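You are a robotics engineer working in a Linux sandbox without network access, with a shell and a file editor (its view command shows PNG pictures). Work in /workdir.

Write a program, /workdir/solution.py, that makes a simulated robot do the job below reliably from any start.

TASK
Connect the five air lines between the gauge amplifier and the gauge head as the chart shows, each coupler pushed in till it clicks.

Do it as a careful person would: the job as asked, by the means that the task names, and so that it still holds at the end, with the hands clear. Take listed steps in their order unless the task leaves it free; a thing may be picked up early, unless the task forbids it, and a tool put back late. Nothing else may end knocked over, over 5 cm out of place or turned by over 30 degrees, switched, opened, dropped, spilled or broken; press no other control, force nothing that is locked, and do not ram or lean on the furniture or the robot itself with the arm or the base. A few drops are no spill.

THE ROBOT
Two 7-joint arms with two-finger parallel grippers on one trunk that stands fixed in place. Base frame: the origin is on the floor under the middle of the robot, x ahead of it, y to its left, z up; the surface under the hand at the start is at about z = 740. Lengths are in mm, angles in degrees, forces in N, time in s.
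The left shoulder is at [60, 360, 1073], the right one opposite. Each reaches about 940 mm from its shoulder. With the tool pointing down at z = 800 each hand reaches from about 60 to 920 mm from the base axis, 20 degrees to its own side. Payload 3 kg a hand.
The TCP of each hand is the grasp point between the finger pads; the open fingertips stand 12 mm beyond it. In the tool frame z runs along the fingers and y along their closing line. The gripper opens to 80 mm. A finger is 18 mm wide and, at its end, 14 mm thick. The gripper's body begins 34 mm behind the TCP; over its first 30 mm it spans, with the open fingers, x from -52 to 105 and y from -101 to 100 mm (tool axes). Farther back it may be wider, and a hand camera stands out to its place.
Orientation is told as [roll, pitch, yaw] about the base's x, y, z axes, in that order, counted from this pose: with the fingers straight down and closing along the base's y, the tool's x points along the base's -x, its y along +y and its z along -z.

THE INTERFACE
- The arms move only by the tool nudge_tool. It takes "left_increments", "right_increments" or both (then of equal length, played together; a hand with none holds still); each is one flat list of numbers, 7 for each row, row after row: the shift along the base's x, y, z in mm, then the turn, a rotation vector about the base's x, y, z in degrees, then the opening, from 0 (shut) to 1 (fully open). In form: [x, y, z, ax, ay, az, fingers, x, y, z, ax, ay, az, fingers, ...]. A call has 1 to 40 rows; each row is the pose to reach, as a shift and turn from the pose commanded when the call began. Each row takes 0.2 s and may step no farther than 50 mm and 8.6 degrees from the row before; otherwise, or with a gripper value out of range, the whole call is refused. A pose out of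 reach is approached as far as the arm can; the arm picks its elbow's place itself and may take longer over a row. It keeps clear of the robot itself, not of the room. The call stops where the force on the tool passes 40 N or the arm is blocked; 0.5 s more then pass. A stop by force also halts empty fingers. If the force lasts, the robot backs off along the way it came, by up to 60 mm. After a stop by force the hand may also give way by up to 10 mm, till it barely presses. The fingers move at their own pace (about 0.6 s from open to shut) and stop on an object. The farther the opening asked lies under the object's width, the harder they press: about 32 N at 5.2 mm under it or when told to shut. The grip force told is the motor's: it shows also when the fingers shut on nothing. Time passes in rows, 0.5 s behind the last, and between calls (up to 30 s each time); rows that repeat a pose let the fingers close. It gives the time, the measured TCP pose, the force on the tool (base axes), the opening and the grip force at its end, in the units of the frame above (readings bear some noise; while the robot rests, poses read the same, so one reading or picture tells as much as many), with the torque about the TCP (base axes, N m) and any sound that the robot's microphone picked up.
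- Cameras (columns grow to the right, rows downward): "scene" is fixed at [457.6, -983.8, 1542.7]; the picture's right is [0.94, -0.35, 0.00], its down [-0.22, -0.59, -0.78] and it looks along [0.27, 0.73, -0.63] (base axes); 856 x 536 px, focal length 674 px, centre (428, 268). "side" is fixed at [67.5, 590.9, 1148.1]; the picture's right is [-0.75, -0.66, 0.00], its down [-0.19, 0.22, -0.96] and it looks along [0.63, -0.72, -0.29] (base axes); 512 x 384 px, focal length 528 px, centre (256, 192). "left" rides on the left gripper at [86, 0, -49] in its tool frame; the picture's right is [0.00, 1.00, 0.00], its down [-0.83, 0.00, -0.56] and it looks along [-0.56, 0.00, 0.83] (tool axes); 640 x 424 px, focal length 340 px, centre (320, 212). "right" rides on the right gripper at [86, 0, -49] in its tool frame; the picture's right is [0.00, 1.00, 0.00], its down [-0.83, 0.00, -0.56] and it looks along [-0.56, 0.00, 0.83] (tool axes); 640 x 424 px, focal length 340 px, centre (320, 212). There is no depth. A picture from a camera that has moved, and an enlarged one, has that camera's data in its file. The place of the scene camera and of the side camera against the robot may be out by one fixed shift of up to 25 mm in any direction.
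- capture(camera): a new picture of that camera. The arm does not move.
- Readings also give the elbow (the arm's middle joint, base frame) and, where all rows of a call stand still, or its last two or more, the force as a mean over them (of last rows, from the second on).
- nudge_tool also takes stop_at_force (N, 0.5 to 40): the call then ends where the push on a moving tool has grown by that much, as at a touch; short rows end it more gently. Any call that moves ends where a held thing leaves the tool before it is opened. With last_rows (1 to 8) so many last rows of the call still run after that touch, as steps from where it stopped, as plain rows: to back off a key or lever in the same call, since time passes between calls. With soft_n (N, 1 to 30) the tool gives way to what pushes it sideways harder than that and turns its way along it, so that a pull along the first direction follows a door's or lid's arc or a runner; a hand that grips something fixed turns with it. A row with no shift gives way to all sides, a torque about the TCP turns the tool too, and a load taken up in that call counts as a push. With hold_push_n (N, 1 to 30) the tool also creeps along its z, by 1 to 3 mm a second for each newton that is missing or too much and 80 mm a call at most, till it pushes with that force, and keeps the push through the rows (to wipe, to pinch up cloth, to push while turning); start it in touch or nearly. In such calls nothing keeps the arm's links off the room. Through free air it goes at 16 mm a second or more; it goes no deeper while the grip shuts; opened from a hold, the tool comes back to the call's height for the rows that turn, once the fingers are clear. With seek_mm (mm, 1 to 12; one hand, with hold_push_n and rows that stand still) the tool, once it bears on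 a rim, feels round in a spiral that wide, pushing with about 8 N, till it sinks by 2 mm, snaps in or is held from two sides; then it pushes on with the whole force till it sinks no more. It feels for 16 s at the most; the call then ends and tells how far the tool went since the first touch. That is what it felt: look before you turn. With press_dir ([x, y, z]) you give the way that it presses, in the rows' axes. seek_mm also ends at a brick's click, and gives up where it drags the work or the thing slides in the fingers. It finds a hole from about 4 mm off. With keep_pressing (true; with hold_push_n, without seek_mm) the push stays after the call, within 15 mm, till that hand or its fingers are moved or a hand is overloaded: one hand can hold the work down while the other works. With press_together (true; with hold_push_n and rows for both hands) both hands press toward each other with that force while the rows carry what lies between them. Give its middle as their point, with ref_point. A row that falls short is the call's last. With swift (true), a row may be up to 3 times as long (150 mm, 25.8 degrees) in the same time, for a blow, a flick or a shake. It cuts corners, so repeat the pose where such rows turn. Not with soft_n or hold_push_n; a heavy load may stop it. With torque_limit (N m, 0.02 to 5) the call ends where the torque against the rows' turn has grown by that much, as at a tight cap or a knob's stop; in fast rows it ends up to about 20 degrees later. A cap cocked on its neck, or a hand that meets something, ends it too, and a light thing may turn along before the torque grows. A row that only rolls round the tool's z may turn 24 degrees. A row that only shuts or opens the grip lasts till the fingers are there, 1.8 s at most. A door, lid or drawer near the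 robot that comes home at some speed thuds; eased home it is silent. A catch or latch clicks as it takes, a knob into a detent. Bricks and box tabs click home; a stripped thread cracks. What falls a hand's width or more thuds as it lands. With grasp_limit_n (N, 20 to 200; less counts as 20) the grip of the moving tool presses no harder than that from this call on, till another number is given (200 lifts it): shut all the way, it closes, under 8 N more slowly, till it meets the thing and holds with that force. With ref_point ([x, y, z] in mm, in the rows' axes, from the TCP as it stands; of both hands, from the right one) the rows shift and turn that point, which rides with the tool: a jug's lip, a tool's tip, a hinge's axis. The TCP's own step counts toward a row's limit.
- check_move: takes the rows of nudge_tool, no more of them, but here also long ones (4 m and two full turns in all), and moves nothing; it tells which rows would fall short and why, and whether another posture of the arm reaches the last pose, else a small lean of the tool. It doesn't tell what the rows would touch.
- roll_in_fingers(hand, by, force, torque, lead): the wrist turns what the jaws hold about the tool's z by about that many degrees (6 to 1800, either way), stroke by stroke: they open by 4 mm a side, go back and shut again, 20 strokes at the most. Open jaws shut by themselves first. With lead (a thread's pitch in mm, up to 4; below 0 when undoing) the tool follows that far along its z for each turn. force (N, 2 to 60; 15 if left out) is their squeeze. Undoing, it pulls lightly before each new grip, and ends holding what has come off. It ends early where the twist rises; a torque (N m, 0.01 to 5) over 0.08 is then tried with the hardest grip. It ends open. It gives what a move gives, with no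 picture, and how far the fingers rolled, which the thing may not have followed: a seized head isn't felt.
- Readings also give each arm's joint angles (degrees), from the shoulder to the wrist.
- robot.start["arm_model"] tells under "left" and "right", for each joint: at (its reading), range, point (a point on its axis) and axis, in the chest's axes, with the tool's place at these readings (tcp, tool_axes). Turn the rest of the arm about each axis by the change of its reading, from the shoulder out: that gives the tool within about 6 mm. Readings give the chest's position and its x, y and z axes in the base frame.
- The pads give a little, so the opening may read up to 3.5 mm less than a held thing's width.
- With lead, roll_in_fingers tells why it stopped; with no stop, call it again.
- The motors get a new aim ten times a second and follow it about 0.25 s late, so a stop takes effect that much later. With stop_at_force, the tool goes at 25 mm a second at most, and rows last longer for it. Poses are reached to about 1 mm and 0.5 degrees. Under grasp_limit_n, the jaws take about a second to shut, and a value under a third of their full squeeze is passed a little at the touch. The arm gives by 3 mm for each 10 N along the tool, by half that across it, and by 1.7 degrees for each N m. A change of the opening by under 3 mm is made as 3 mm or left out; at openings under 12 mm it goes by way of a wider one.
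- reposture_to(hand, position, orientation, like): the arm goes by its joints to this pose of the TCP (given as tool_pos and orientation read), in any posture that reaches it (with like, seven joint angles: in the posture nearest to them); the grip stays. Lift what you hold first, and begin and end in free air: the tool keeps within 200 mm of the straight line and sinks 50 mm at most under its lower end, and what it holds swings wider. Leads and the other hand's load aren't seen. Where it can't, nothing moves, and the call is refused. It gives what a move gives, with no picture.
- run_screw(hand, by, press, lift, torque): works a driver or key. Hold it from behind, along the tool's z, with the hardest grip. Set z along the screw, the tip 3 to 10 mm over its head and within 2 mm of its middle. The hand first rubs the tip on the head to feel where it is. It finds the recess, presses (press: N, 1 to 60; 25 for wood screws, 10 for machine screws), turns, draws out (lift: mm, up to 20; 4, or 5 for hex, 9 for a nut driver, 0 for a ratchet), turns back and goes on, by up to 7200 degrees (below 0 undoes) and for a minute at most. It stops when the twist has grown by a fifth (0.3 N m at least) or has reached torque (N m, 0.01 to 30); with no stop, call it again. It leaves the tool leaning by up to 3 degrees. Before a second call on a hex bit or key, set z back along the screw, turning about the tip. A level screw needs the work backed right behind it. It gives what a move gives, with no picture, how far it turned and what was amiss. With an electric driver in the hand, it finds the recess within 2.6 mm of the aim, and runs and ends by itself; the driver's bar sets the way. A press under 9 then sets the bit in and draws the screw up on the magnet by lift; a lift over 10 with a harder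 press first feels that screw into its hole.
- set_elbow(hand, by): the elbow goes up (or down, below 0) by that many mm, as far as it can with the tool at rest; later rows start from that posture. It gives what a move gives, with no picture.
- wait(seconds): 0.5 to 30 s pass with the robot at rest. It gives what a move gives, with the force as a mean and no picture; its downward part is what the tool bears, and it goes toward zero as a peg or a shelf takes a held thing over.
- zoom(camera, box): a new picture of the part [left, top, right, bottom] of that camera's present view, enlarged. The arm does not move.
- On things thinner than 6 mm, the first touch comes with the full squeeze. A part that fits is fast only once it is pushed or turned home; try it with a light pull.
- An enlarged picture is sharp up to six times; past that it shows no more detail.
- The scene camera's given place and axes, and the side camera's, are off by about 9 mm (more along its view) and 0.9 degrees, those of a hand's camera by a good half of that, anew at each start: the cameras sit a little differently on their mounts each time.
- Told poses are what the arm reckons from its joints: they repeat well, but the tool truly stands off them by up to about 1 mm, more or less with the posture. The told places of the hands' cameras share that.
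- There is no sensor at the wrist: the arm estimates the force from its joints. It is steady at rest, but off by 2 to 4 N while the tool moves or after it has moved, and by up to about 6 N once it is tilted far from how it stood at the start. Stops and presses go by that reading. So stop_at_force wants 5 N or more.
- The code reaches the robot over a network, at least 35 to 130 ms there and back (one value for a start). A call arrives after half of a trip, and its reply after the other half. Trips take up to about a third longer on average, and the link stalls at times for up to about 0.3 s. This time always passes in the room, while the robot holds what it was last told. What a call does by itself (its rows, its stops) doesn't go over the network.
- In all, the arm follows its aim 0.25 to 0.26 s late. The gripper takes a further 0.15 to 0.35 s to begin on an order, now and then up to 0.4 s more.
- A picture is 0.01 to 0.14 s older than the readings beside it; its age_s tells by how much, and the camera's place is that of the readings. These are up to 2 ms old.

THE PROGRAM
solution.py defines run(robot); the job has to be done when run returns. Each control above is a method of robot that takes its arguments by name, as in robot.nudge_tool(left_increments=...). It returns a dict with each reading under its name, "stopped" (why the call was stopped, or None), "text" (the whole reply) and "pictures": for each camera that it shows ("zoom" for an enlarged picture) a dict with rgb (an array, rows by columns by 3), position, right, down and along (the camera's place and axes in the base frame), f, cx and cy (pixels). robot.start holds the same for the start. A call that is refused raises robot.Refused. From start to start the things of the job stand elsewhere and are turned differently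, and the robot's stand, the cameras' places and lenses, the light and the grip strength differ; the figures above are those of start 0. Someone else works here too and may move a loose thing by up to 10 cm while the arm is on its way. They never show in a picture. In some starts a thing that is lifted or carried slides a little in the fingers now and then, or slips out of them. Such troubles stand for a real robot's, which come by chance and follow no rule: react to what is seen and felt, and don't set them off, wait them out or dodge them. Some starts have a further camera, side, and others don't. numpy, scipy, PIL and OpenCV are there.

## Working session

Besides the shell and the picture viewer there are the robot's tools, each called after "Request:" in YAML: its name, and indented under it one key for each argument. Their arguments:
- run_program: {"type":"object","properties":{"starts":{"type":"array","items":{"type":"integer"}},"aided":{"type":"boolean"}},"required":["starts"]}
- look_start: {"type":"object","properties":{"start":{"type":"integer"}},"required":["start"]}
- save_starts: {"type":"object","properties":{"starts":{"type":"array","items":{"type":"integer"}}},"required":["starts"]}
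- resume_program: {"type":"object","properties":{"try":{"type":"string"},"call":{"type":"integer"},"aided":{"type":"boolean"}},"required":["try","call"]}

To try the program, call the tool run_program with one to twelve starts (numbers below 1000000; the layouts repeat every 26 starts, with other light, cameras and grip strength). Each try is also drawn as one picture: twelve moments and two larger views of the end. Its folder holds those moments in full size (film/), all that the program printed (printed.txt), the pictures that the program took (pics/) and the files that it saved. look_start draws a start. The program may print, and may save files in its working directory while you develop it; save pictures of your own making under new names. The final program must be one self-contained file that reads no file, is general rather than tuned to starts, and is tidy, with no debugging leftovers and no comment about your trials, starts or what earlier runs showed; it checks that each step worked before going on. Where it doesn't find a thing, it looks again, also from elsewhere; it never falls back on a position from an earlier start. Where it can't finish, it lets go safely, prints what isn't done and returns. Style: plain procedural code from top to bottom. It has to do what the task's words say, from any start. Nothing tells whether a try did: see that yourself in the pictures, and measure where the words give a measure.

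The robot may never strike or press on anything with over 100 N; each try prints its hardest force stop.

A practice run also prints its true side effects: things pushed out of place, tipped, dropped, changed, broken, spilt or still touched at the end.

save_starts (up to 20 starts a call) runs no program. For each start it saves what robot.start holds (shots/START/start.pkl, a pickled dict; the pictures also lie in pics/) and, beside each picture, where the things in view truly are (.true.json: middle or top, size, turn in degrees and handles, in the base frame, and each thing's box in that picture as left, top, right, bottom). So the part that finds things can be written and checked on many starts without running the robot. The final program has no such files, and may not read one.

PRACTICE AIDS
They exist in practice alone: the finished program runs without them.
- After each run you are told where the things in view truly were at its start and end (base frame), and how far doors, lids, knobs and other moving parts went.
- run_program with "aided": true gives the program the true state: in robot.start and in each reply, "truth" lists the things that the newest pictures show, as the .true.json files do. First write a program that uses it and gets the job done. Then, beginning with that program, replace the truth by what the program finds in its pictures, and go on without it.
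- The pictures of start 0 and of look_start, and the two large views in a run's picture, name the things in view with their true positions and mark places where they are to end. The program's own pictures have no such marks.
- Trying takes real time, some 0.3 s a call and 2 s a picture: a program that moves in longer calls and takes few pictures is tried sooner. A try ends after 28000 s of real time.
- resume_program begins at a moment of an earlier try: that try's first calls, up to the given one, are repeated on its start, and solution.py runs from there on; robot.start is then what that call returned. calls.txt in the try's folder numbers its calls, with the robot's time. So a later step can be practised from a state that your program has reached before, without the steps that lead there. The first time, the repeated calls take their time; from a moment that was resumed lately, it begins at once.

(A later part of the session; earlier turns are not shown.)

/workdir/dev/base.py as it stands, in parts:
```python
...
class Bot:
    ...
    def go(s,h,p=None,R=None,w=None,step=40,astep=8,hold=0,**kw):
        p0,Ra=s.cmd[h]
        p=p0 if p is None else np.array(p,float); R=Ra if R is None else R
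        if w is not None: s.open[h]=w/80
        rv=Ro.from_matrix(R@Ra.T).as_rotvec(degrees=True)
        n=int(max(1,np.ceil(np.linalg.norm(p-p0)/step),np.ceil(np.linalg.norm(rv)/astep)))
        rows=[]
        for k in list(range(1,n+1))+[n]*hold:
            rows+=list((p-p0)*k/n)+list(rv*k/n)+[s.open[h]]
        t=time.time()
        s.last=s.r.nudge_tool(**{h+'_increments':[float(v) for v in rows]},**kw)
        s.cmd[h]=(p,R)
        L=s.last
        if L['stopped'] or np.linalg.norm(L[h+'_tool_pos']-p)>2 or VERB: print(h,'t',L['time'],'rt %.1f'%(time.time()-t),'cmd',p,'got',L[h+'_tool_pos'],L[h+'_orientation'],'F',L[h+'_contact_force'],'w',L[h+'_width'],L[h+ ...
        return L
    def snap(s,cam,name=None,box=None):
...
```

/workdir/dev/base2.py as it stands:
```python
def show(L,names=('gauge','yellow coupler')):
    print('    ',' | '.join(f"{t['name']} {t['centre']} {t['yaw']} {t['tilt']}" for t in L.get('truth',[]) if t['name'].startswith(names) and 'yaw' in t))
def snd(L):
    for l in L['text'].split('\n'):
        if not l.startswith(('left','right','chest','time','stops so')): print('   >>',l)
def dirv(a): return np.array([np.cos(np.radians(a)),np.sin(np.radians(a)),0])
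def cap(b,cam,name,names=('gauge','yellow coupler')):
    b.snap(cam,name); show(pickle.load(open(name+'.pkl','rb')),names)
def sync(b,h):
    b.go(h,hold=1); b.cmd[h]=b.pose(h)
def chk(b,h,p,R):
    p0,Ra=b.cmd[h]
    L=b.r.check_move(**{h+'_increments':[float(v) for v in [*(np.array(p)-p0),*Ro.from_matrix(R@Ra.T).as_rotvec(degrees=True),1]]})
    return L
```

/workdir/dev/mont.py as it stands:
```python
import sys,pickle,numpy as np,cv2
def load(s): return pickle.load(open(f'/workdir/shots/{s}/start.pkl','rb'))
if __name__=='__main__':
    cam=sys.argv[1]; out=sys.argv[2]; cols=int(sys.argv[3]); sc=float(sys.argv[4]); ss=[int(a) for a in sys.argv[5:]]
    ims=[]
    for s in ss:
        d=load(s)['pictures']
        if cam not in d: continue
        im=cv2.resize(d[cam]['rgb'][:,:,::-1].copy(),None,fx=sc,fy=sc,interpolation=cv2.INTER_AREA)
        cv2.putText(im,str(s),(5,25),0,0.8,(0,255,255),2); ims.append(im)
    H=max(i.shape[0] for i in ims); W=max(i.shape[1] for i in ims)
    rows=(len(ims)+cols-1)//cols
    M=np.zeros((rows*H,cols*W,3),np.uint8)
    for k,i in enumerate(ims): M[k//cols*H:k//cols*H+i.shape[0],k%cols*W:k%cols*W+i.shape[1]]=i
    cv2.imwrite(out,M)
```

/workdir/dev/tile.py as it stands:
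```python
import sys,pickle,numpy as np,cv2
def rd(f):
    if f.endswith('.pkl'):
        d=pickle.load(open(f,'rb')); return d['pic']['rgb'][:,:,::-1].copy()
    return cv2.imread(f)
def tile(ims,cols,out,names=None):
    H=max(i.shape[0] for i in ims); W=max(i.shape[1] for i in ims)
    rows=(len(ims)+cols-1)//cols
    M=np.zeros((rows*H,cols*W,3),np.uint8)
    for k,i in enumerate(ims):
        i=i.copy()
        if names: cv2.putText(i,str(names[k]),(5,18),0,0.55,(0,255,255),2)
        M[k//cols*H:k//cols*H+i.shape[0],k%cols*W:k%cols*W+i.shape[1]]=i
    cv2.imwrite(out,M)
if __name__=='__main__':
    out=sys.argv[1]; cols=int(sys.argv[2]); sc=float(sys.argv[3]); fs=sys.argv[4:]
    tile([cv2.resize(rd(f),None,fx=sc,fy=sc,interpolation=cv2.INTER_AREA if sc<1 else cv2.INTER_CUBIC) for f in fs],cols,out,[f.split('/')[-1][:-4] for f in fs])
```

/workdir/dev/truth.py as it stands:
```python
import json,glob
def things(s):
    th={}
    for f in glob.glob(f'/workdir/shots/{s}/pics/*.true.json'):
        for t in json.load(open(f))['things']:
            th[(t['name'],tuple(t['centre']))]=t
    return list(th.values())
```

Request:
resume_program:
  try: "010_start1"
  call: 13
  aided: true

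```text
start 1: the program ran to its end; ended at 36 s after 21 calls; force stops 0; side effects: air white a is still touched; picture: runs/012_start1/film.png
truly, at the start (base frame, mm): blue air line middle [552.0, 86.0, 743.0]; blue coupler middle [550.0, 364.0, 747.0], turned -180.0 degrees; blue coupler middle [554.0, -192.0, 748.0], turned -178.0 degrees; red air line middle [477.0, 66.0, 743.0]; red coupler middle [475.0, 344.0, 747.0], turned -179.0 degrees; red coupler middle [479.0, -212.0, 747.0], turned -179.0 degrees; yellow air line middle [630.0, 92.0, 744.0]; yellow coupler middle [621.0, 369.0, 747.0], turned -178.0 degrees; yellow coupler middle [644.0, -183.0, 747.0], turned 179.0 degrees; green air line middle [626.0, 105.0, 743.0]; green coupler middle [667.0, 377.0, 747.0], turned 173.0 degrees; green coupler middle [600.0, -161.0, 747.0], turned -165.0 degrees; white air line middle [560.0, -59.0, 743.0]; white coupler middle [595.0, 217.0, 747.0], turned 173.0 degrees; white coupler middle [527.0, -335.0, 747.0], turned 173.0 degrees; gauge head middle [798.0, -148.0, 795.0], turned -97.0 degrees
truly, at the end (base frame, mm): blue air line middle [551.0, 86.0, 743.0]; blue coupler middle [550.0, 364.0, 747.0], turned -180.0 degrees; blue coupler middle [554.0, -192.0, 748.0], turned -178.0 degrees; red air line middle [477.0, 66.0, 743.0]; red coupler middle [475.0, 344.0, 747.0], turned -179.0 degrees; red coupler middle [479.0, -212.0, 747.0], turned -179.0 degrees; yellow air line middle [628.0, 93.0, 744.0]; yellow coupler middle [621.0, 370.0, 747.0], turned -180.0 degrees; yellow coupler middle [644.0, -183.0, 747.0], turned 179.0 degrees; green air line middle [626.0, 105.0, 743.0]; green coupler middle [667.0, 377.0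, 747.0], turned 173.0 degrees; green coupler middle [600.0, -161.0, 747.0], turned -165.0 degrees; white air line middle [567.0, -54.0, 745.0]; white coupler middle [698.0, 147.0, 766.0], turned 106.0 degrees; white coupler middle [528.0, -324.0, 748.0], turned 172.0 degrees; gauge amplifier middle [800.0, 131.0, 820.0], turned -74.0 degrees
16.1 [-0.8  1.5 -0.9] [716.43 152.09 774.4 ]
     white coupler [685.0, 143.0, 766.0] 105.0 90 | white coupler [528.0, -324.0, 748.0] 172.0 90 | gauge amplifier [800.0, 131.0, 820.0] -74.0 0
[-32.   0.   0.] [-32.9   0.4  -0.1] [ 0.2  0.9 -1. ]     white coupler [692.0, 146.0, 765.0] 105.0 91 | white coupler [528.0, -324.0, 748.0] 172.0 90 | gauge amplifier [800.0, 131.0, 820.0] -74.0 0
[-30.5   0.1  -0.2] [-31.6  -0.2   0. ] [-2.3  2.  -0.3]     white coupler [693.0, 145.0, 765.0] 105.0 92 | white coupler [528.0, -324.0, 748.0] 172.0 90 | gauge amplifier [800.0, 131.0, 820.0] -74.0 0
[-29.    0.4  -0.3] [-30.3   0.   -0.2] [-3.6 -0.2  0.1]     white coupler [695.0, 146.0, 765.0] 106.0 96 | white coupler [528.0, -324.0, 748.0] 172.0 90 | gauge amplifier [800.0, 131.0, 820.0] -74.0 0
[-27.5   0.4  -0.2] [-30.1  -0.   -0.1] [-8.7  0.6  1.8]     white coupler [695.0, 146.0, 765.0] 106.0 96 | white coupler [528.0, -324.0, 748.0] 172.0 90 | gauge amplifier [800.0, 131.0, 820.0] -74.0 0
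[-26.    0.5   0.1] [-29.9   0.   -0.1] [-11.    1.    2.2]     white coupler [696.0, 146.0, 765.0] 106.0 96 | white coupler [528.0, -324.0, 748.0] 172.0 90 | gauge amplifier [800.0, 131.0, 820.0] -74.0 0
[-24.5   0.6   0.6] [-29.8  -0.2   0.2] [-13.3   1.    2.8]     white coupler [696.0, 146.0, 765.0] 106.0 96 | white coupler [528.0, -324.0, 748.0] 172.0 90 | gauge amplifier [800.0, 131.0, 820.0] -74.0 0
[-23.    0.8   1.1] [-29.2  -0.4   0.2] [-15.4   0.2   1.2]     white coupler [696.0, 146.0, 765.0] 106.0 96 | white coupler [528.0, -324.0, 748.0] 172.0 90 | gauge amplifier [800.0, 131.0, 820.0] -74.0 0
[-21.5   0.8   1.4] [-27.5  -0.2   0.2] [-15.4   0.1   1.5]     white coupler [698.0, 147.0, 765.0] 106.0 97 | white coupler [528.0, -324.0, 748.0] 172.0 90 | gauge amplifier [800.0, 131.0, 820.0] -74.0 0
[-20.    0.8   1.7] [-27.4  -0.2   0.3] [-18.3   0.2   2.3]     white coupler [698.0, 147.0, 766.0] 106.0 97 | white coupler [528.0, -324.0, 748.0] 172.0 90 | gauge amplifier [800.0, 131.0, 820.0] -74.0 0
[-18.5   0.9   2.1] [-27.3  -0.2   0.4] [-20.8   1.8   1.8]     white coupler [698.0, 147.0, 766.0] 106.0 96 | white coupler [528.0, -324.0, 748.0] 172.0 90 | gauge amplifier [800.0, 131.0, 820.0] -74.0 0
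```

```bash
cd /workdir; d=runs/012_start1; head -5 $d/printed.txt | cut -c1-250; python3 dev/tile.py dev/v/a.png 3 0.8 $d/z0f.pkl $d/e0.pkl $d/z0.pkl $d/z2.pkl $d/z5.pkl $d/z9.pkl
```

```text
16.1 [-0.8  1.5 -0.9] [716.43 152.09 774.4 ]
     white coupler [685.0, 143.0, 766.0] 105.0 90 | white coupler [528.0, -324.0, 748.0] 172.0 90 | gauge amplifier [800.0, 131.0, 820.0] -74.0 0
[-32.   0.   0.] [-32.9   0.4  -0.1] [ 0.2  0.9 -1. ]     white coupler [692.0, 146.0, 765.0] 105.0 91 | white coupler [528.0, -324.0, 748.0] 172.0 90 | gauge amplifier [800.0, 131.0, 820.0] -74.0 0
[-30.5   0.1  -0.2] [-31.6  -0.2   0. ] [-2.3  2.  -0.3]     white coupler [693.0, 145.0, 765.0] 105.0 92 | white coupler [528.0, -324.0, 748.0] 172.0 90 | gauge amplifier [800.0, 131.0, 820.0] -74.0 0
[-29.    0.4  -0.3] [-30.3   0.   -0.2] [-3.6 -0.2  0.1]     white coupler [695.0, 146.0, 765.0] 106.0 96 | white coupler [528.0, -324.0, 748.0] 172.0 90 | gauge amplifier [800.0, 131.0, 820.0] -74.0 0
```

View /workdir/dev/v/a.png

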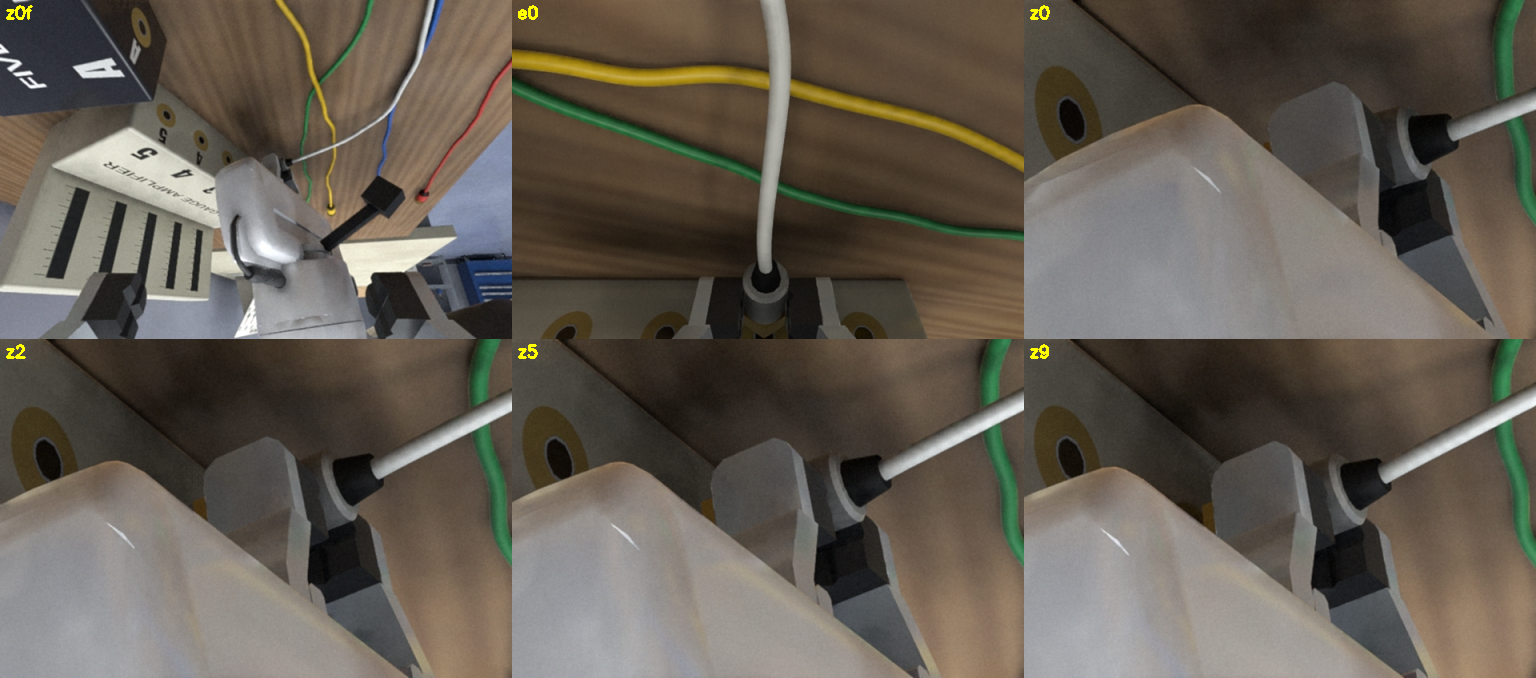

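```bash
cd /workdir; cat > dev/e10.py <<'E'
def tr(L):
    t=max([t for t in L['truth'] if t['name']=='white coupler'],key=lambda t:t['centre'][1]); return 'z%.0f/t%.0f'%(t['centre'][2],t['tilt'])
def run(robot):
    b=Bot(robot); h='left'; b.open[h]=0
    sync(b,h); b.snap(h,'a')
    p,R=b.cmd[h]; pa=b.last[h+'_orientation'][2]; n=dirv(pa); t=dirv(pa+90); A=np.array([n,t,[0,0,1]])
    P=p+40*n; F0=np.array(b.last[h+'_contact_force'])
    for dy,dz,fb in ((0,2.5,1),(0,2.5,0),(0,3.5,0),(0,4.5,0),(1.5,3,0),(-1.5,3,0),(0,1.5,0)):
        c=np.array([-36.,dy,dz]); L=b.go(h,P+c@A,hold=1); print('\n',dy,dz,fb,tr(L),end=': '); c[0]=-30
        for k in range(17):
            L=b.go(h,P+c@A,hold=2); F=A@(np.array(L[h+'_contact_force'])-F0)
            print('%.1f(%.0f %.0f %.0f)'%(-n@(L[h+'_tool_pos']-P),*F),end=' ')
            if 'heard' in L['text'] or F[0]<-22: break
            c+=[1.2,0.15*F[1]*fb,0.2*F[2]*fb]
        print('*' if 'heard' in L['text'] else 'JAM',tr(L),end='')
        b.go(h,P+np.array([-38.,dy,dz])@A,step=3)
    show(b.last,('gauge',))
E
(echo VERB=0; cat dev/base.py dev/base2.py dev/rg.py dev/e10.py) | sed 's/>2 or VERB/>20 or VERB/' > solution.py
```

```text
(no output)
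```

Request:
resume_program:
  try: "010_start1"
  call: 13
  aided: true

```text
start 1: the program ran to its end; ended at 137 s after 96 calls; force stops 0; side effects: air white a is still touched; picture: runs/013_start1/film.png
truly, at the start (base frame, mm): blue air line middle [552.0, 86.0, 743.0]; blue coupler middle [550.0, 364.0, 747.0], turned -180.0 degrees; blue coupler middle [554.0, -192.0, 748.0], turned -178.0 degrees; red air line middle [477.0, 66.0, 743.0]; red coupler middle [475.0, 344.0, 747.0], turned -179.0 degrees; red coupler middle [479.0, -212.0, 747.0], turned -179.0 degrees; yellow air line middle [630.0, 92.0, 744.0]; yellow coupler middle [621.0, 369.0, 747.0], turned -178.0 degrees; yellow coupler middle [644.0, -183.0, 747.0], turned 179.0 degrees; green air line middle [626.0, 105.0, 743.0]; green coupler middle [667.0, 377.0, 747.0], turned 173.0 degrees; green coupler middle [600.0, -161.0, 747.0], turned -165.0 degrees; white air line middle [560.0, -59.0, 743.0]; white coupler middle [595.0, 217.0, 747.0], turned 173.0 degrees; white coupler middle [527.0, -335.0, 747.0], turned 173.0 degrees; gauge head middle [798.0, -148.0, 795.0], turned -97.0 degrees
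truly, at the end (base frame, mm): blue air line middle [551.0, 86.0, 743.0]; blue coupler middle [550.0, 364.0, 747.0], turned -180.0 degrees; blue coupler middle [554.0, -192.0, 748.0], turned -178.0 degrees; red air line middle [477.0, 66.0, 743.0]; red coupler middle [475.0, 344.0, 747.0], turned -179.0 degrees; red coupler middle [479.0, -212.0, 747.0], turned -179.0 degrees; yellow air line middle [628.0, 93.0, 744.0]; yellow coupler middle [621.0, 370.0, 747.0], turned -180.0 degrees; yellow coupler middle [644.0, -183.0, 747.0], turned 179.0 degrees; green air line middle [626.0, 105.0, 743.0]; green coupler middle [667.0, 377.0, 747.0], turned 173.0 degrees; green coupler middle [600.0, -161.0, 747.0], turned -165.0 degrees; white air line middle [564.0, -55.0, 745.0]; white coupler middle [691.0, 143.0, 767.0], turned 107.0 degrees; white coupler middle [528.0, -324.0, 748.0], turned 172.0 degrees; gauge amplifier middle [800.0, 131.0, 820.0], turned -74.0 degrees

 0 2.5 1 z768/t90: 30.8(-2 0 -1) 30.5(-2 -0 -0) 29.5(-4 2 1) 29.3(-5 0 1) 27.3(-6 0 -1) 26.7(-6 1 -1) 26.5(-8 1 1) 26.2(-10 1 0) 26.0(-12 1 0) 25.4(-14 1 2) 25.1(-17 2 2) 24.8(-19 2 3) 23.8(-19 1 1) 23.2(-21 0 1) 20.6(-18 1 -1) 19.1(-16 -1 -1) 17.9(-16 0 -0) * z767/t92
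 0 2.5 0 z769/t88: 30.5(-4 0 4) 30.6(-6 0 4) 30.6(-8 0 4) 30.5(-12 1 4) 30.0(-15 2 4) 29.9(-15 2 4) 29.6(-20 3 4) 29.2(-22 3 5) 28.4(-22 3 4) 27.9(-24 5 4) JAM z767/t93
 0 3.5 0 z768/t91: 32.2(-7 2 3) 32.1(-8 1 2) 30.1(-6 3 3) 29.3(-10 5 5) 29.3(-11 5 4) 28.9(-13 5 4) 28.3(-15 6 5) 27.8(-16 6 5) 27.6(-18 5 5) 27.1(-21 7 6) 26.9(-23 7 7) JAM z767/t92
 0 4.5 0 z769/t91: 31.8(-5 1 0) 31.2(-8 2 2) 29.4(-7 2 0) 29.1(-9 3 1) 28.5(-11 4 2) 28.0(-13 4 3) 28.1(-15 4 3) 27.3(-18 5 4) 26.5(-20 5 4) 26.1(-22 5 3) 25.9(-22 5 2) 22.9(-18 3 -0) * z767/t91
 1.5 3 0 z767/t89: 31.6(-5 0 0) 31.2(-7 0 1) 29.4(-5 0 1) 28.6(-7 1 2) 28.4(-9 1 2) 27.7(-12 3 3) 27.2(-15 4 4) 26.9(-16 4 5) 26.7(-20 4 6) 26.4(-20 4 4) 26.4(-22 4 4) 26.1(-24 6 5) JAM z767/t93
 -1.5 3 0 z768/t92: 30.8(-4 5 1) 30.1(-8 5 1) 30.0(-9 6 2) 28.4(-8 5 1) 28.2(-12 6 3) 28.2(-15 6 4) 27.9(-18 8 4) 27.7(-20 8 5) 27.6(-23 9 6) JAM z766/t94
 0 1.5 0 z766/t93: 30.8(-5 3 0) 30.7(-8 4 2) 30.1(-9 3 1) 29.0(-10 3 1) 28.6(-11 3 1) 28.1(-16 6 3) 28.1(-17 6 3) 28.1(-21 7 4) 27.9(-24 7 5) JAM z766/t96     gauge amplifier [800.0, 131.0, 820.0] -74.0 0
```

```bash
cd /workdir; cat > dev/e11.py <<'E'
def tr(L,P,A):
    t=max([t for t in L['truth'] if t['name']=='white coupler'],key=lambda t:t['centre'][1]); q=A@(t['centre']-P); return 'cpl %.1f %.1f z%.0f t%.0f y%.0f'%(q[0],q[1],t['centre'][2],t['tilt'],t['yaw'])
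def run(robot):
    b=Bot(robot); h='left'; b.open[h]=0
    sync(b,h); b.snap(h,'a',[240,300,400,424])
    p,R=b.cmd[h]; pa=b.last[h+'_orientation'][2]; n=dirv(pa); t=dirv(pa+90); A=np.array([n,t,[0,0,1]])
    P=p+40*n; F0=np.array(b.last[h+'_contact_force'])
    c=np.array([-32.,0,2.5])
    for k in range(24):
        L=b.go(h,P+c@A,hold=2); F=A@(np.array(L[h+'_contact_force'])-F0)
        print(c.round(1),(A@(L[h+'_tool_pos']-P)).round(1),F.round(0),tr(L,P,A),L[h+'_width'],'*' if 'heard' in L['text'] else '')
        if k in (8,12,15,17): b.snap(h,'k%d'%k,[240,300,400,424])
        if 'heard' in L['text'] or F[0]<-26: break
        c+=[1.2,0.15*F[1],0.2*F[2]]
    b.snap(h,'k',[240,300,400,424])
    show(b.last,('gauge',))
E
(echo VERB=0; cat dev/base.py dev/base2.py dev/rg.py dev/e11.py) | sed 's/>2 or VERB/>20 or VERB/' > solution.py
```

```text
(no output)
```

Request:
resume_program:
  try: "010_start1"
  call: 13
  aided: true

```text
start 1: the program ran to its end; ended at 50 s after 31 calls; force stops 0; side effects: air white a is still touched; picture: runs/014_start1/film.png
truly, at the start (base frame, mm): blue air line middle [552.0, 86.0, 743.0]; blue coupler middle [550.0, 364.0, 747.0], turned -180.0 degrees; blue coupler middle [554.0, -192.0, 748.0], turned -178.0 degrees; red air line middle [477.0, 66.0, 743.0]; red coupler middle [475.0, 344.0, 747.0], turned -179.0 degrees; red coupler middle [479.0, -212.0, 747.0], turned -179.0 degrees; yellow air line middle [630.0, 92.0, 744.0]; yellow coupler middle [621.0, 369.0, 747.0], turned -178.0 degrees; yellow coupler middle [644.0, -183.0, 747.0], turned 179.0 degrees; green air line middle [626.0, 105.0, 743.0]; green coupler middle [667.0, 377.0, 747.0], turned 173.0 degrees; green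 coupler middle [600.0, -161.0, 747.0], turned -165.0 degrees; white air line middle [560.0, -59.0, 743.0]; white coupler middle [595.0, 217.0, 747.0], turned 173.0 degrees; white coupler middle [527.0, -335.0, 747.0], turned 173.0 degrees; gauge head middle [798.0, -148.0, 795.0], turned -97.0 degrees
truly, at the end (base frame, mm): blue air line middle [551.0, 86.0, 743.0]; blue coupler middle [550.0, 364.0, 747.0], turned -180.0 degrees; blue coupler middle [554.0, -192.0, 748.0], turned -178.0 degrees; red air line middle [477.0, 66.0, 743.0]; red coupler middle [475.0, 344.0, 747.0], turned -179.0 degrees; red coupler middle [479.0, -212.0, 747.0], turned -179.0 degrees; yellow air line middle [628.0, 93.0, 744.0]; yellow coupler middle [621.0, 370.0, 747.0], turned -180.0 degrees; yellow coupler middle [644.0, -183.0, 747.0], turned 179.0 degrees; green air line middle [626.0, 105.0, 743.0]; green coupler middle [667.0, 377.0, 747.0], turned 173.0 degrees; green coupler middle [600.0, -161.0, 747.0], turned -165.0 degrees; white air line middle [570.0, -54.0, 746.0]; white coupler middle [703.0, 148.0, 767.0], turned 106.0 degrees; white coupler middle [528.0, -324.0, 748.0], turned 172.0 degrees; gauge amplifier middle [800.0, 131.0, 820.0], turned -74.0 degrees
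[-32.    0.    2.5] [-32.4  -0.    2.4] [0. 0. 1.] cpl -24.5 -0.3 z768 t90 y105 15.6 
[-30.8   0.    2.6] [-31.5   0.2   2.8] [-0. -0.  0.] cpl -23.2 0.4 z768 t89 y105 15.6 
[-29.6   0.    2.7] [-31.    0.2   2.8] [-2. -1.  0.] cpl -23.2 0.4 z768 t89 y105 15.6 
[-28.4  -0.1   2.7] [-29.3  -0.1   2.7] [-4.  0.  1.] cpl -22.3 0.1 z768 t90 y105 15.6 
[-27.2  -0.1   2.9] [-28.9  -0.1   2.3] [-6.  1.  0.] cpl -21.3 -0.2 z768 t91 y106 15.6 
[-26.    0.    2.9] [-28.6   0.2   2.2] [-7. -1. -1.] cpl -21.0 0.8 z768 t91 y105 15.6 
[-24.8  -0.1   2.8] [-27.4  -0.1   2.1] [-7. -0. -0.] cpl -20.1 0.5 z768 t91 y106 15.6 
[-23.6  -0.1   2.7] [-26.2  -0.1   1.6] [-7.  1.  0.] cpl -19.1 0.2 z767 t92 y106 15.6 
[-22.4   0.    2.7] [-26.2  -0.1   1.7] [-10.   1.   0.] cpl -19.1 0.2 z767 t92 y106 15.6 
[-21.2   0.2   2.8] [-25.8  -0.5   1.7] [-13.   1.   1.] cpl -18.2 -0.1 z767 t93 y106 15.6 
[-20.    0.4   3.1] [-25.6  -0.4   1.7] [-15.  -0.   1.] cpl -18.2 -0.1 z767 t93 y106 15.6 
[-18.8   0.3   3.3] [-25.1  -0.6   2.1] [-16.   1.   0.] cpl -18.2 -0.1 z767 t92 y106 15.6 
[-17.6   0.5   3.4] [-24.8  -0.5   2.1] [-18.   1.   1.] cpl -17.2 -0.3 z767 t92 y106 15.6 
[-16.4   0.7   3.6] [-24.4  -0.5   1.9] [-20.   1.   2.] cpl -17.2 -0.3 z767 t92 y106 15.6 
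[-15.2   0.9   3.9] [-23.6  -0.6   1.8] [-22.   2.   2.] cpl -17.2 -0.3 z767 t92 y106 15.6 
[-14.    1.2   4.3] [-22.3  -0.1   1.7] [-21.  -0.   1.] cpl -16.0 0.3 z767 t92 y106 15.6 
[-12.8   1.1   4.5] [-20.8  -0.    2. ] [-20.  -0.  -1.] cpl -16.0 0.3 z767 t92 y106 15.8 
[-11.6   1.1   4.4] [-19.8  -0.2   1.8] [-21.  -1.   1.] cpl -16.0 0.3 z767 t92 y106 16.0 
[-10.4   0.9   4.6] [-18.6  -0.6   2. ] [-20.   0.  -0.] cpl -16.2 -0.6 z767 t91 y106 16.0 
[-9.2  1.   4.5] [-17.5  -0.3   1.8] [-20.  -1.   0.] cpl -16.0 0.3 z767 t92 y106 16.0 
[-8.   0.9  4.6] [-16.1  -0.1   1.9] [-20.   1.  -1.] cpl -16.0 0.3 z767 t92 y106 16.0 
[-6.8  1.1  4.4] [-15.1  -0.3   1.8] [-20.   1.   0.] cpl -16.0 0.3 z767 t92 y106 16.0 
[-5.6  1.2  4.4] [-13.5  -0.1   1.7] [-19.   0.  -1.] cpl -15.0 0.1 z767 t92 y106 15.8 
[-4.4  1.2  4.2] [-11.5  -0.    1.8] [-16.  -1.  -1.] cpl -14.0 -0.2 z767 t92 y106 15.8 
     gauge amplifier [800.0, 131.0, 820.0] -74.0 0
```

```bash
cd /workdir; d=runs/014_start1; python3 dev/tile.py dev/v/a.png 3 0.7 $d/a.pkl $d/k8.pkl $d/k12.pkl $d/k15.pkl $d/k.pkl runs/003_start3/r7.pkl; ls $d
```

```text
a.pkl
calls.txt
film
film.png
k.pkl
k12.pkl
k15.pkl
k17.pkl
k8.pkl
pics
printed.txt
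solution.py
```

View /workdir/dev/v/a.png

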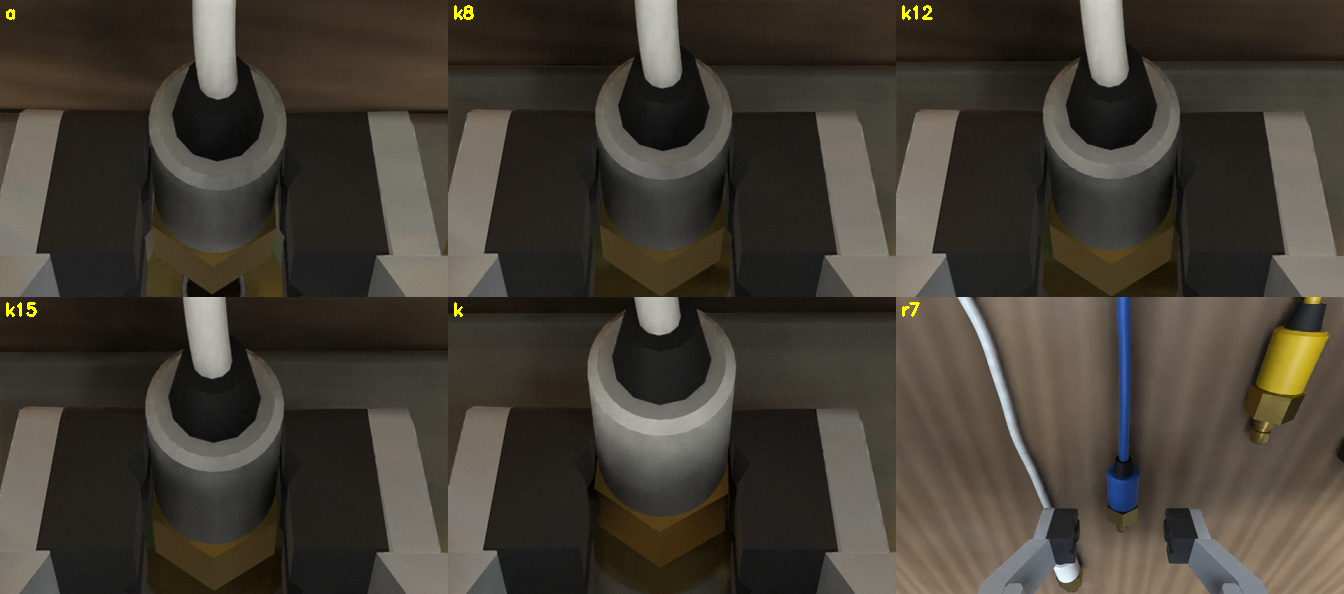

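```bash
cd /workdir; cat > dev/e12.py <<'E'
def tr(L,P,A):
    t=max([t for t in L['truth'] if t['name']=='white coupler'],key=lambda t:t['centre'][1]); q=A@(t['centre']-P); return 'cpl %.1f %.1f z%.0f t%.0f y%.0f'%(q[0],q[1],t['centre'][2],t['tilt'],t['yaw'])
def run(robot):
    b=Bot(robot); h='left'; b.open[h]=0
    sync(b,h); b.snap(h,'a',[240,300,400,424])
    p,R=b.cmd[h]; pa=b.last[h+'_orientation'][2]; n=dirv(pa); t=dirv(pa+90); A=np.array([n,t,[0,0,1]])
    P=p+40*n; F0=np.array(b.last[h+'_contact_force'])
    def st(c,roll=0,**kw):
        Q=Ro.from_rotvec(n*roll,degrees=True).as_matrix()
        L=b.go(h,P+np.array(c)@A+Q@[0,0,8.5]-[0,0,8.5],Q@R,hold=2,**kw); F=A@(np.array(L[h+'_contact_force'])-F0)
        print(c,roll,(A@(L[h+'_tool_pos']-P)).round(1),F.round(0),tr(L,P,A),L[h+'_width'],L[h+'_finger_force'],'*' if 'heard' in L['text'] else '')
        return 'heard' in L['text']
    for c in ((-32,0,2.5),(-28,0,2.7),(-24,0,2.9),(-20,.4,3.3)): st(c)
    for r in (10,-10,10,-10,0): st((-20,.4,3.3),r,astep=4)
    st((-24,0,2.5)); st((-24,0,2.5),w=24); b.snap(h,'b',[240,300,400,424])
    for d in (-36,-40,-44,-48,-52):
        st((d,0,0),w=24); st((d,0,0),w=0); st((d,0,0),w=0); st((d,0,0),w=24)
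    b.snap(h,'c',[240,200,400,424])
    st((-54,0,0),w=8); b.snap(h,'d',[240,200,400,424])
    for d in np.arange(-48,-26,1.5):
        if st((d,0,0)): break
    b.snap(h,'e',[240,200,400,424])
    show(b.last,('gauge',))
E
(echo VERB=0; cat dev/base.py dev/base2.py dev/rg.py dev/e12.py) | sed 's/>2 or VERB/>20 or VERB/' > solution.py
```

```text
(no output)
```

Request:
resume_program:
  try: "010_start1"
  call: 13
  aided: true

```text
start 1: the program ran to its end; ended at 85 s after 53 calls; force stops 0; side effects: air white a is still touched; picture: runs/015_start1/film.png
truly, at the start (base frame, mm): blue air line middle [552.0, 86.0, 743.0]; blue coupler middle [550.0, 364.0, 747.0], turned -180.0 degrees; blue coupler middle [554.0, -192.0, 748.0], turned -178.0 degrees; red air line middle [477.0, 66.0, 743.0]; red coupler middle [475.0, 344.0, 747.0], turned -179.0 degrees; red coupler middle [479.0, -212.0, 747.0], turned -179.0 degrees; yellow air line middle [630.0, 92.0, 744.0]; yellow coupler middle [621.0, 369.0, 747.0], turned -178.0 degrees; yellow coupler middle [644.0, -183.0, 747.0], turned 179.0 degrees; green air line middle [626.0, 105.0, 743.0]; green coupler middle [667.0, 377.0, 747.0], turned 173.0 degrees; green coupler middle [600.0, -161.0, 747.0], turned -165.0 degrees; white air line middle [560.0, -59.0, 743.0]; white coupler middle [595.0, 217.0, 747.0], turned 173.0 degrees; white coupler middle [527.0, -335.0, 747.0], turned 173.0 degrees; gauge head middle [798.0, -148.0, 795.0], turned -97.0 degrees
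truly, at the end (base frame, mm): blue air line middle [551.0, 86.0, 743.0]; blue coupler middle [550.0, 364.0, 747.0], turned -180.0 degrees; blue coupler middle [554.0, -192.0, 748.0], turned -178.0 degrees; red air line middle [477.0, 66.0, 743.0]; red coupler middle [475.0, 344.0, 747.0], turned -179.0 degrees; red coupler middle [479.0, -212.0, 747.0], turned -179.0 degrees; yellow air line middle [628.0, 93.0, 744.0]; yellow coupler middle [621.0, 370.0, 747.0], turned -180.0 degrees; yellow coupler middle [644.0, -183.0, 747.0], turned 179.0 degrees; green air line middle [626.0, 105.0, 743.0]; green coupler middle [667.0, 377.0, 747.0], turned 173.0 degrees; green coupler middle [600.0, -161.0, 747.0], turned -165.0 degrees; white air line middle [571.0, -54.0, 745.0]; white coupler middle [707.0, 150.0, 767.0], turned 107.0 degrees; white coupler middle [528.0, -324.0, 748.0], turned 172.0 degrees; gauge amplifier middle [805.0, 131.0, 820.0], turned -75.0 degrees
[-2.  0.  0.] cpl -17.2 -0.3 z767 t91 y106 7.8 30.9 
(-44, 0, 0) 0 [-44.3   0.2  -0.3] [ 0. -0. -1.] cpl -16.9 0.6 z767 t91 y106 24.0 0.0 
(-48, 0, 0) 0 [-48.1   0.5  -0.5] [ 0. -0.  0.] cpl -16.9 0.6 z767 t91 y106 24.0 0.1 
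(-48, 0, 0) 0 [-48.1   0.5  -0.5] [ 0. -0.  0.] cpl -16.9 0.6 z767 t91 y105 7.0 31.0 
(-48, 0, 0) 0 [-48.1   0.5  -0.5] [ 0. -0.  0.] cpl -16.9 0.6 z767 t91 y105 7.0 30.4 
(-48, 0, 0) 0 [-48.1   0.5  -0.5] [ 0. -0.  0.] cpl -16.9 0.6 z767 t91 y105 24.0 0.1 
(-52, 0, 0) 0 [-52.    0.    0.1] [-0. -1.  0.] cpl -16.9 0.6 z767 t91 y105 24.0 0.0 
(-52, 0, 0) 0 [-52.2  -0.1   0. ] [-0. -1.  0.] cpl -16.9 0.6 z767 t91 y105 2.7 30.5 
(-52, 0, 0) 0 [-52.2  -0.1   0. ] [-0. -1.  0.] cpl -16.9 0.6 z767 t91 y105 2.7 31.2 
(-52, 0, 0) 0 [-52.2  -0.1   0. ] [ 0. -1.  0.] cpl -16.9 0.6 z767 t91 y105 23.6 0.0 
(-54, 0, 0) 0 [-54.5  -0.2  -0.1] [ 1. -1.  0.] cpl -16.9 0.6 z767 t91 y105 7.3 0.1 
(np.float64(-48.0), 0, 0) 0 [-49.5  -0.5  -0.5] [-1. -0. -0.] cpl -16.2 -0.6 z767 t92 y107 7.8 1.9 
(np.float64(-46.5), 0, 0) 0 [-48.4  -0.3  -0.5] [-2. -0. -1.] cpl -17.2 -0.3 z767 t92 y106 8.2 1.8 
(np.float64(-45.0), 0, 0) 0 [-45.5   0.3  -0.1] [-3.  0.  0.] cpl -16.9 0.6 z767 t92 y106 8.8 4.2 
(np.float64(-43.5), 0, 0) 0 [-45.4   0.   -0.2] [-5.  1.  1.] cpl -16.9 0.6 z767 t92 y106 8.2 19.0 
(np.float64(-42.0), 0, 0) 0 [-45.5  -0.4  -0.3] [-9.  2.  2.] cpl -16.2 -0.6 z767 t92 y106 8.2 18.8 
(np.float64(-40.5), 0, 0) 0 [-45.5  -0.7  -0.4] [-12.   2.   3.] cpl -16.2 -0.6 z767 t92 y107 8.2 19.4 
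(np.float64(-39.0), 0, 0) 0 [-45.4  -0.9  -0.6] [-17.   3.   4.] cpl -16.2 -0.6 z767 t92 y107 8.2 19.7 
(np.float64(-37.5), 0, 0) 0 [-45.4  -0.9  -0.6] [-19.   3.   3.] cpl -16.2 -0.6 z767 t92 y107 8.2 19.5 
(np.float64(-36.0), 0, 0) 0 [-45.3  -1.   -0.6] [-23.   4.   4.] cpl -16.2 -0.6 z767 t93 y107 8.2 19.3 
(np.float64(-34.5), 0, 0) 0 [-45.1  -1.1  -0.6] [-25.   4.   4.] cpl -16.2 -0.6 z767 t93 y107 8.3 19.6 
(np.float64(-33.0), 0, 0) 0 [-44.9  -1.2  -0.8] [-28.   4.   5.] cpl -16.2 -0.6 z767 t93 y108 8.3 19.4 
(np.float64(-31.5), 0, 0) 0 [-43.1  -0.9  -1.3] [-28.   6.   5.] cpl -15.0 0.1 z767 t94 y108 8.3 19.8 
(np.float64(-30.0), 0, 0) 0 [-41.2  -0.9  -1.5] [-29.   5.   5.] cpl -13.1 -0.5 z767 t94 y108 8.3 20.3 
(np.float64(-28.5), 0, 0) 0 [-39.8  -0.5  -1.5] [-28.   6.   5.] cpl -10.9 -0.1 z767 t94 y107 8.3 20.0 
(np.float64(-27.0), 0, 0) 0 [-38.1  -0.1  -1.6] [-29.   6.   6.] cpl -9.6 0.6 z767 t94 y107 8.3 20.0 
     gauge amplifier [805.0, 131.0, 820.0] -75.0 0
```

```bash
cd /workdir; d=runs/015_start1; head -12 $d/printed.txt | cut -c1-120
```

```text
(-32, 0, 2.5) 0 [-32.5   0.2   1.9] [-0.  1.  1.] cpl -24.5 -0.3 z768 t90 y105 15.6 30.9 
(-28, 0, 2.7) 0 [-29.8  -0.1   1.9] [-3.  0.  0.] cpl -22.3 0.1 z767 t92 y106 15.6 30.7 
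(-24, 0, 2.9) 0 [-26.8  -0.2   1.9] [-6.  1.  1.] cpl -19.1 0.2 z767 t92 y106 15.6 31.2 
(-20, 0.4, 3.3) 0 [-25.6  -0.5   1.8] [-13.   2.   2.] cpl -18.2 -0.1 z767 t93 y106 15.6 31.3 
(-20, 0.4, 3.3) 10 [-24.9  -1.7   1.6] [-14.   2.   3.] cpl -18.2 -0.1 z767 t92 y106 15.6 30.8 
(-20, 0.4, 3.3) -10 [-24.6   1.    1.6] [-10.  -0.   0.] cpl -17.2 -0.3 z767 t92 y106 15.6 31.2 
(-20, 0.4, 3.3) 10 [-23.9  -1.6   1.6] [-10.   1.   0.] cpl -16.9 0.6 z767 t92 y106 15.6 30.8 
(-20, 0.4, 3.3) -10 [-23.7   1.1   1.8] [-7. -0.  2.] cpl -17.2 -0.3 z767 t92 y106 15.6 31.1 
(-20, 0.4, 3.3) 0 [-23.6  -0.3   1.9] [-6. -1.  1.] cpl -16.2 -0.6 z767 t92 y106 15.6 31.3 
(-24, 0, 2.5) 0 [-23.7  -0.    1.9] [ 3. -1. -2.] cpl -16.2 -0.6 z767 t92 y106 15.6 31.0 
(-24, 0, 2.5) 0 [-24.5  -0.2   2.6] [ 1. -0. -1.] cpl -16.2 -0.6 z767 t92 y106 23.6 0.1 
(-36, 0, 0) 0 [-36.5  -0.1  -0.3] [0. 2. 0.] cpl -16.2 -0.6 z767 t92 y106 23.6 0.1 
```

```bash
cd /workdir; cat > dev/e13.py <<'E'
def tr(L,P,A):
    t=max([t for t in L['truth'] if t['name']=='white coupler'],key=lambda t:t['centre'][1]); q=A@(t['centre']-P); return 'c%.0f z%.0f t%.0f'%(q[0],t['centre'][2],t['tilt'])
def run(robot):
    b=Bot(robot); h='left'; b.open[h]=0
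    sync(b,h); b.snap(h,'a',[240,300,400,424])
    p,R=b.cmd[h]; pa=b.last[h+'_orientation'][2]; n=dirv(pa); t=dirv(pa+90); A=np.array([n,t,[0,0,1]])
    P=p+40*n; F0=np.array(b.last[h+'_contact_force'])
    def twist(f,amp=12,sg=1):
        rows=[]
        for r in (.5,1,.5,0,-.5,-1,-.5,0,0): rows+=[0,0,0,*(n*r*amp),0]
        L=b.last=robot.nudge_tool(left_increments=[float(v) for v in rows],hold_push_n=f,press_dir=[float(v) for v in n*sg],ref_point=[0,0,-8.5])
        F=A@(np.array(L[h+'_contact_force'])-F0)
        print('[%.1f %.1f %.1f](%.0f %.0f %.0f)'%(*(A@(L[h+'_tool_pos']-P)),*F),tr(L,P,A),end=' ')
        return L
    for dz,f in ((3,12),(3,9),(1.5,12),(4.5,12),(3,15)):
        b.go(h,P+np.array([-36,0,dz])@A,R,hold=1); print('\n',dz,f,tr(b.last,P,A),end=': ')
        b.go(h,P+np.array([-25,0,dz])@A,step=3,hold=1)
        for k in range(5):
            L=twist(f)
            if k==0 and dz==3 and f==12: snd(L); print(L['time'])
            if 'heard' in L['text']: print('*',end=''); break
        sync(b,h); b.go(h,P+np.array([-38,0,dz])@A,R,step=3)
    show(b.last,('gauge',))
E
(echo VERB=0; cat dev/base.py dev/base2.py dev/rg.py dev/e13.py) | sed 's/>2 or VERB/>20 or VERB/' > solution.py
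```

```text
(no output)
```

Request:
resume_program:
  try: "010_start1"
  call: 13
  aided: true

```text
start 1: the program ran to its end; ended at 107 s after 47 calls; force stops 0; side effects: air white a is still touched; picture: runs/016_start1/film.png
truly, at the start (base frame, mm): blue air line middle [552.0, 86.0, 743.0]; blue coupler middle [550.0, 364.0, 747.0], turned -180.0 degrees; blue coupler middle [554.0, -192.0, 748.0], turned -178.0 degrees; red air line middle [477.0, 66.0, 743.0]; red coupler middle [475.0, 344.0, 747.0], turned -179.0 degrees; red coupler middle [479.0, -212.0, 747.0], turned -179.0 degrees; yellow air line middle [630.0, 92.0, 744.0]; yellow coupler middle [621.0, 369.0, 747.0], turned -178.0 degrees; yellow coupler middle [644.0, -183.0, 747.0], turned 179.0 degrees; green air line middle [626.0, 105.0, 743.0]; green coupler middle [667.0, 377.0, 747.0], turned 173.0 degrees; green coupler middle [600.0, -161.0, 747.0], turned -165.0 degrees; white air line middle [560.0, -59.0, 743.0]; white coupler middle [595.0, 217.0, 747.0], turned 173.0 degrees; white coupler middle [527.0, -335.0, 747.0], turned 173.0 degrees; gauge head middle [798.0, -148.0, 795.0], turned -97.0 degrees
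truly, at the end (base frame, mm): blue air line middle [551.0, 86.0, 743.0]; blue coupler middle [550.0, 364.0, 747.0], turned -180.0 degrees; blue coupler middle [554.0, -192.0, 748.0], turned -178.0 degrees; red air line middle [477.0, 66.0, 743.0]; red coupler middle [475.0, 344.0, 747.0], turned -179.0 degrees; red coupler middle [479.0, -212.0, 747.0], turned -179.0 degrees; yellow air line middle [628.0, 93.0, 744.0]; yellow coupler middle [621.0, 370.0, 747.0], turned -180.0 degrees; yellow coupler middle [644.0, -183.0, 747.0], turned 179.0 degrees; green air line middle [626.0, 105.0, 743.0]; green coupler middle [667.0, 377.0, 747.0], turned 173.0 degrees; green coupler middle [600.0, -161.0, 747.0], turned -165.0 degrees; white air line middle [569.0, -54.0, 746.0]; white coupler middle [701.0, 148.0, 768.0], turned 105.0 degrees; white coupler middle [528.0, -324.0, 748.0], turned 172.0 degrees; gauge amplifier middle [797.0, 131.0, 820.0], turned -73.0 degrees

 3 12 c-30 z768 t90: [-24.5 -0.4 1.7](-15 2 1) c-17 z767 t92 25.4
[-22.9 -0.3 1.7](-12 5 2) c-16 z767 t92 [-21.2 -0.2 1.7](-13 2 1) c-15 z767 t92 [-19.1 -0.5 1.7](-14 4 3) c-14 z767 t92 [-16.9 -0.2 1.5](-12 4 1) c-13 z767 t92 *
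 3 9 c-17 z769 t88: [-25.0 -0.4 4.3](-11 1 1) c-16 z768 t89 [-24.9 -0.5 3.9](-11 2 -1) c-16 z768 t90 [-24.7 -0.5 3.9](-14 1 -1) c-16 z768 t90 [-24.8 -0.5 3.9](-9 1 2) c-16 z768 t90 [-24.8 -0.5 3.9](-10 1 1) c-16 z768 t90 
 1.5 12 c-17 z768 t89: [-25.0 -0.3 3.0](-13 1 4) c-16 z768 t91 [-25.0 -0.2 2.9](-10 0 5) c-16 z768 t91 [-25.0 -0.2 2.8](-12 -1 4) c-16 z767 t91 [-24.9 -0.2 2.9](-16 1 7) c-16 z768 t91 [-24.9 -0.2 2.8](-14 0 4) c-16 z767 t91 
 4.5 12 c-17 z768 t90: [-24.9 -0.3 3.7](-13 -0 3) c-16 z768 t90 [-24.8 -0.3 3.6](-14 -1 3) c-16 z768 t90 [-24.7 -0.3 3.6](-15 -0 3) c-16 z768 t90 [-24.8 -0.2 3.4](-14 -2 4) c-16 z768 t91 [-24.7 -0.3 3.4](-14 -0 3) c-16 z768 t90 
 3 15 c-17 z769 t88: [-25.1 -0.4 3.6](-16 0 4) c-16 z768 t90 [-24.9 -0.4 3.5](-16 0 5) c-16 z768 t90 [-24.9 -0.3 3.4](-19 -1 5) c-16 z768 t90 [-24.8 -0.2 3.4](-16 -1 4) c-16 z768 t90 [-24.7 -0.1 3.4](-14 -0 3) c-16 z768 t90      gauge amplifier [797.0, 131.0, 820.0] -73.0 0
```

```bash
cd /workdir; python3 - <<'E'
import sys; sys.path.insert(0,'dev')
from truth import things
from mont import load
import numpy as np
for s in list(range(12))+[27,29]:
    T=things(s); d=load(s)
    print(s,{tuple(t['size']) for t in T if 'coupler' in t['name']},{(t['name'][6:9],*t['size']) for t in T if 'gauge' in t['name']},d['pictures']['left']['f'],d['pictures']['right']['f'],d['left_width'])
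print([t for t in things(1) if 'white coupler' in t['name']][0])
E
python3 - <<'E'
import sys; sys.path.insert(0,'/workdir/dev')
import pickle,cv2,numpy as np
from tile import tile,rd
a=rd('/workdir/runs/004_start3/l5.pkl')[300:424,240:400]; b=rd('/workdir/runs/012_start1/e0.pkl')[300:424,240:400]; c=rd('/workdir/runs/004_start3/l2.pkl')[300:424,240:400]
tile([cv2.resize(x,None,fx=3.2,fy=3.2,interpolation=cv2.INTER_CUBIC) for x in (c,a,b)],3,'/workdir/dev/v/a.png')
E
```

```text
0 {(17.0, 15.0, 50.0)} {('amp', 235.0, 150.0, 160.0)} 340.0 340.0 80.0
1 {(17.0, 15.0, 50.0)} {('hea', 235.0, 170.0, 110.0)} 340.0 340.0 80.1
2 {(17.0, 15.0, 50.0)} {('hea', 235.0, 170.0, 110.0)} 340.0 340.0 80.0
3 {(17.0, 15.0, 50.0)} {('hea', 235.0, 170.0, 110.0)} 340.0 340.0 80.0
4 {(17.0, 15.0, 50.0)} {('hea', 235.0, 170.0, 110.0)} 340.0 340.0 79.9
5 {(17.0, 15.0, 50.0)} {('amp', 235.0, 150.0, 160.0)} 340.0 340.0 79.9
6 {(17.0, 15.0, 50.0)} {('amp', 235.0, 150.0, 160.0)} 340.0 340.0 80.0
7 {(17.0, 15.0, 50.0)} {('amp', 235.0, 150.0, 160.0)} 340.0 340.0 80.0
8 {(17.0, 15.0, 50.0)} {('hea', 235.0, 170.0, 110.0)} 340.0 340.0 80.0
9 {(17.0, 15.0, 50.0)} {('hea', 235.0, 170.0, 110.0)} 340.0 340.0 79.9
10 {(17.0, 15.0, 50.0)} set() 340.0 340.0 80.1
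11 {(17.0, 15.0, 50.0)} {('amp', 235.0, 150.0, 160.0)} 340.0 340.0 79.9
27 {(17.0, 15.0, 50.0)} {('hea', 235.0, 170.0, 110.0)} 340.0 340.0 79.9
29 {(17.0, 15.0, 50.0)} {('hea', 235.0, 170.0, 110.0)} 340.0 340.0 79.9
{'name': 'white coupler', 'centre': [595.0, 217.0, 747.0], 'size': [17.0, 15.0, 50.0], 'yaw': 173.0, 'tilt': 90, 'foot_top_z': [740.0, 755.0], 'box': [201, 88, 244, 104]}
```

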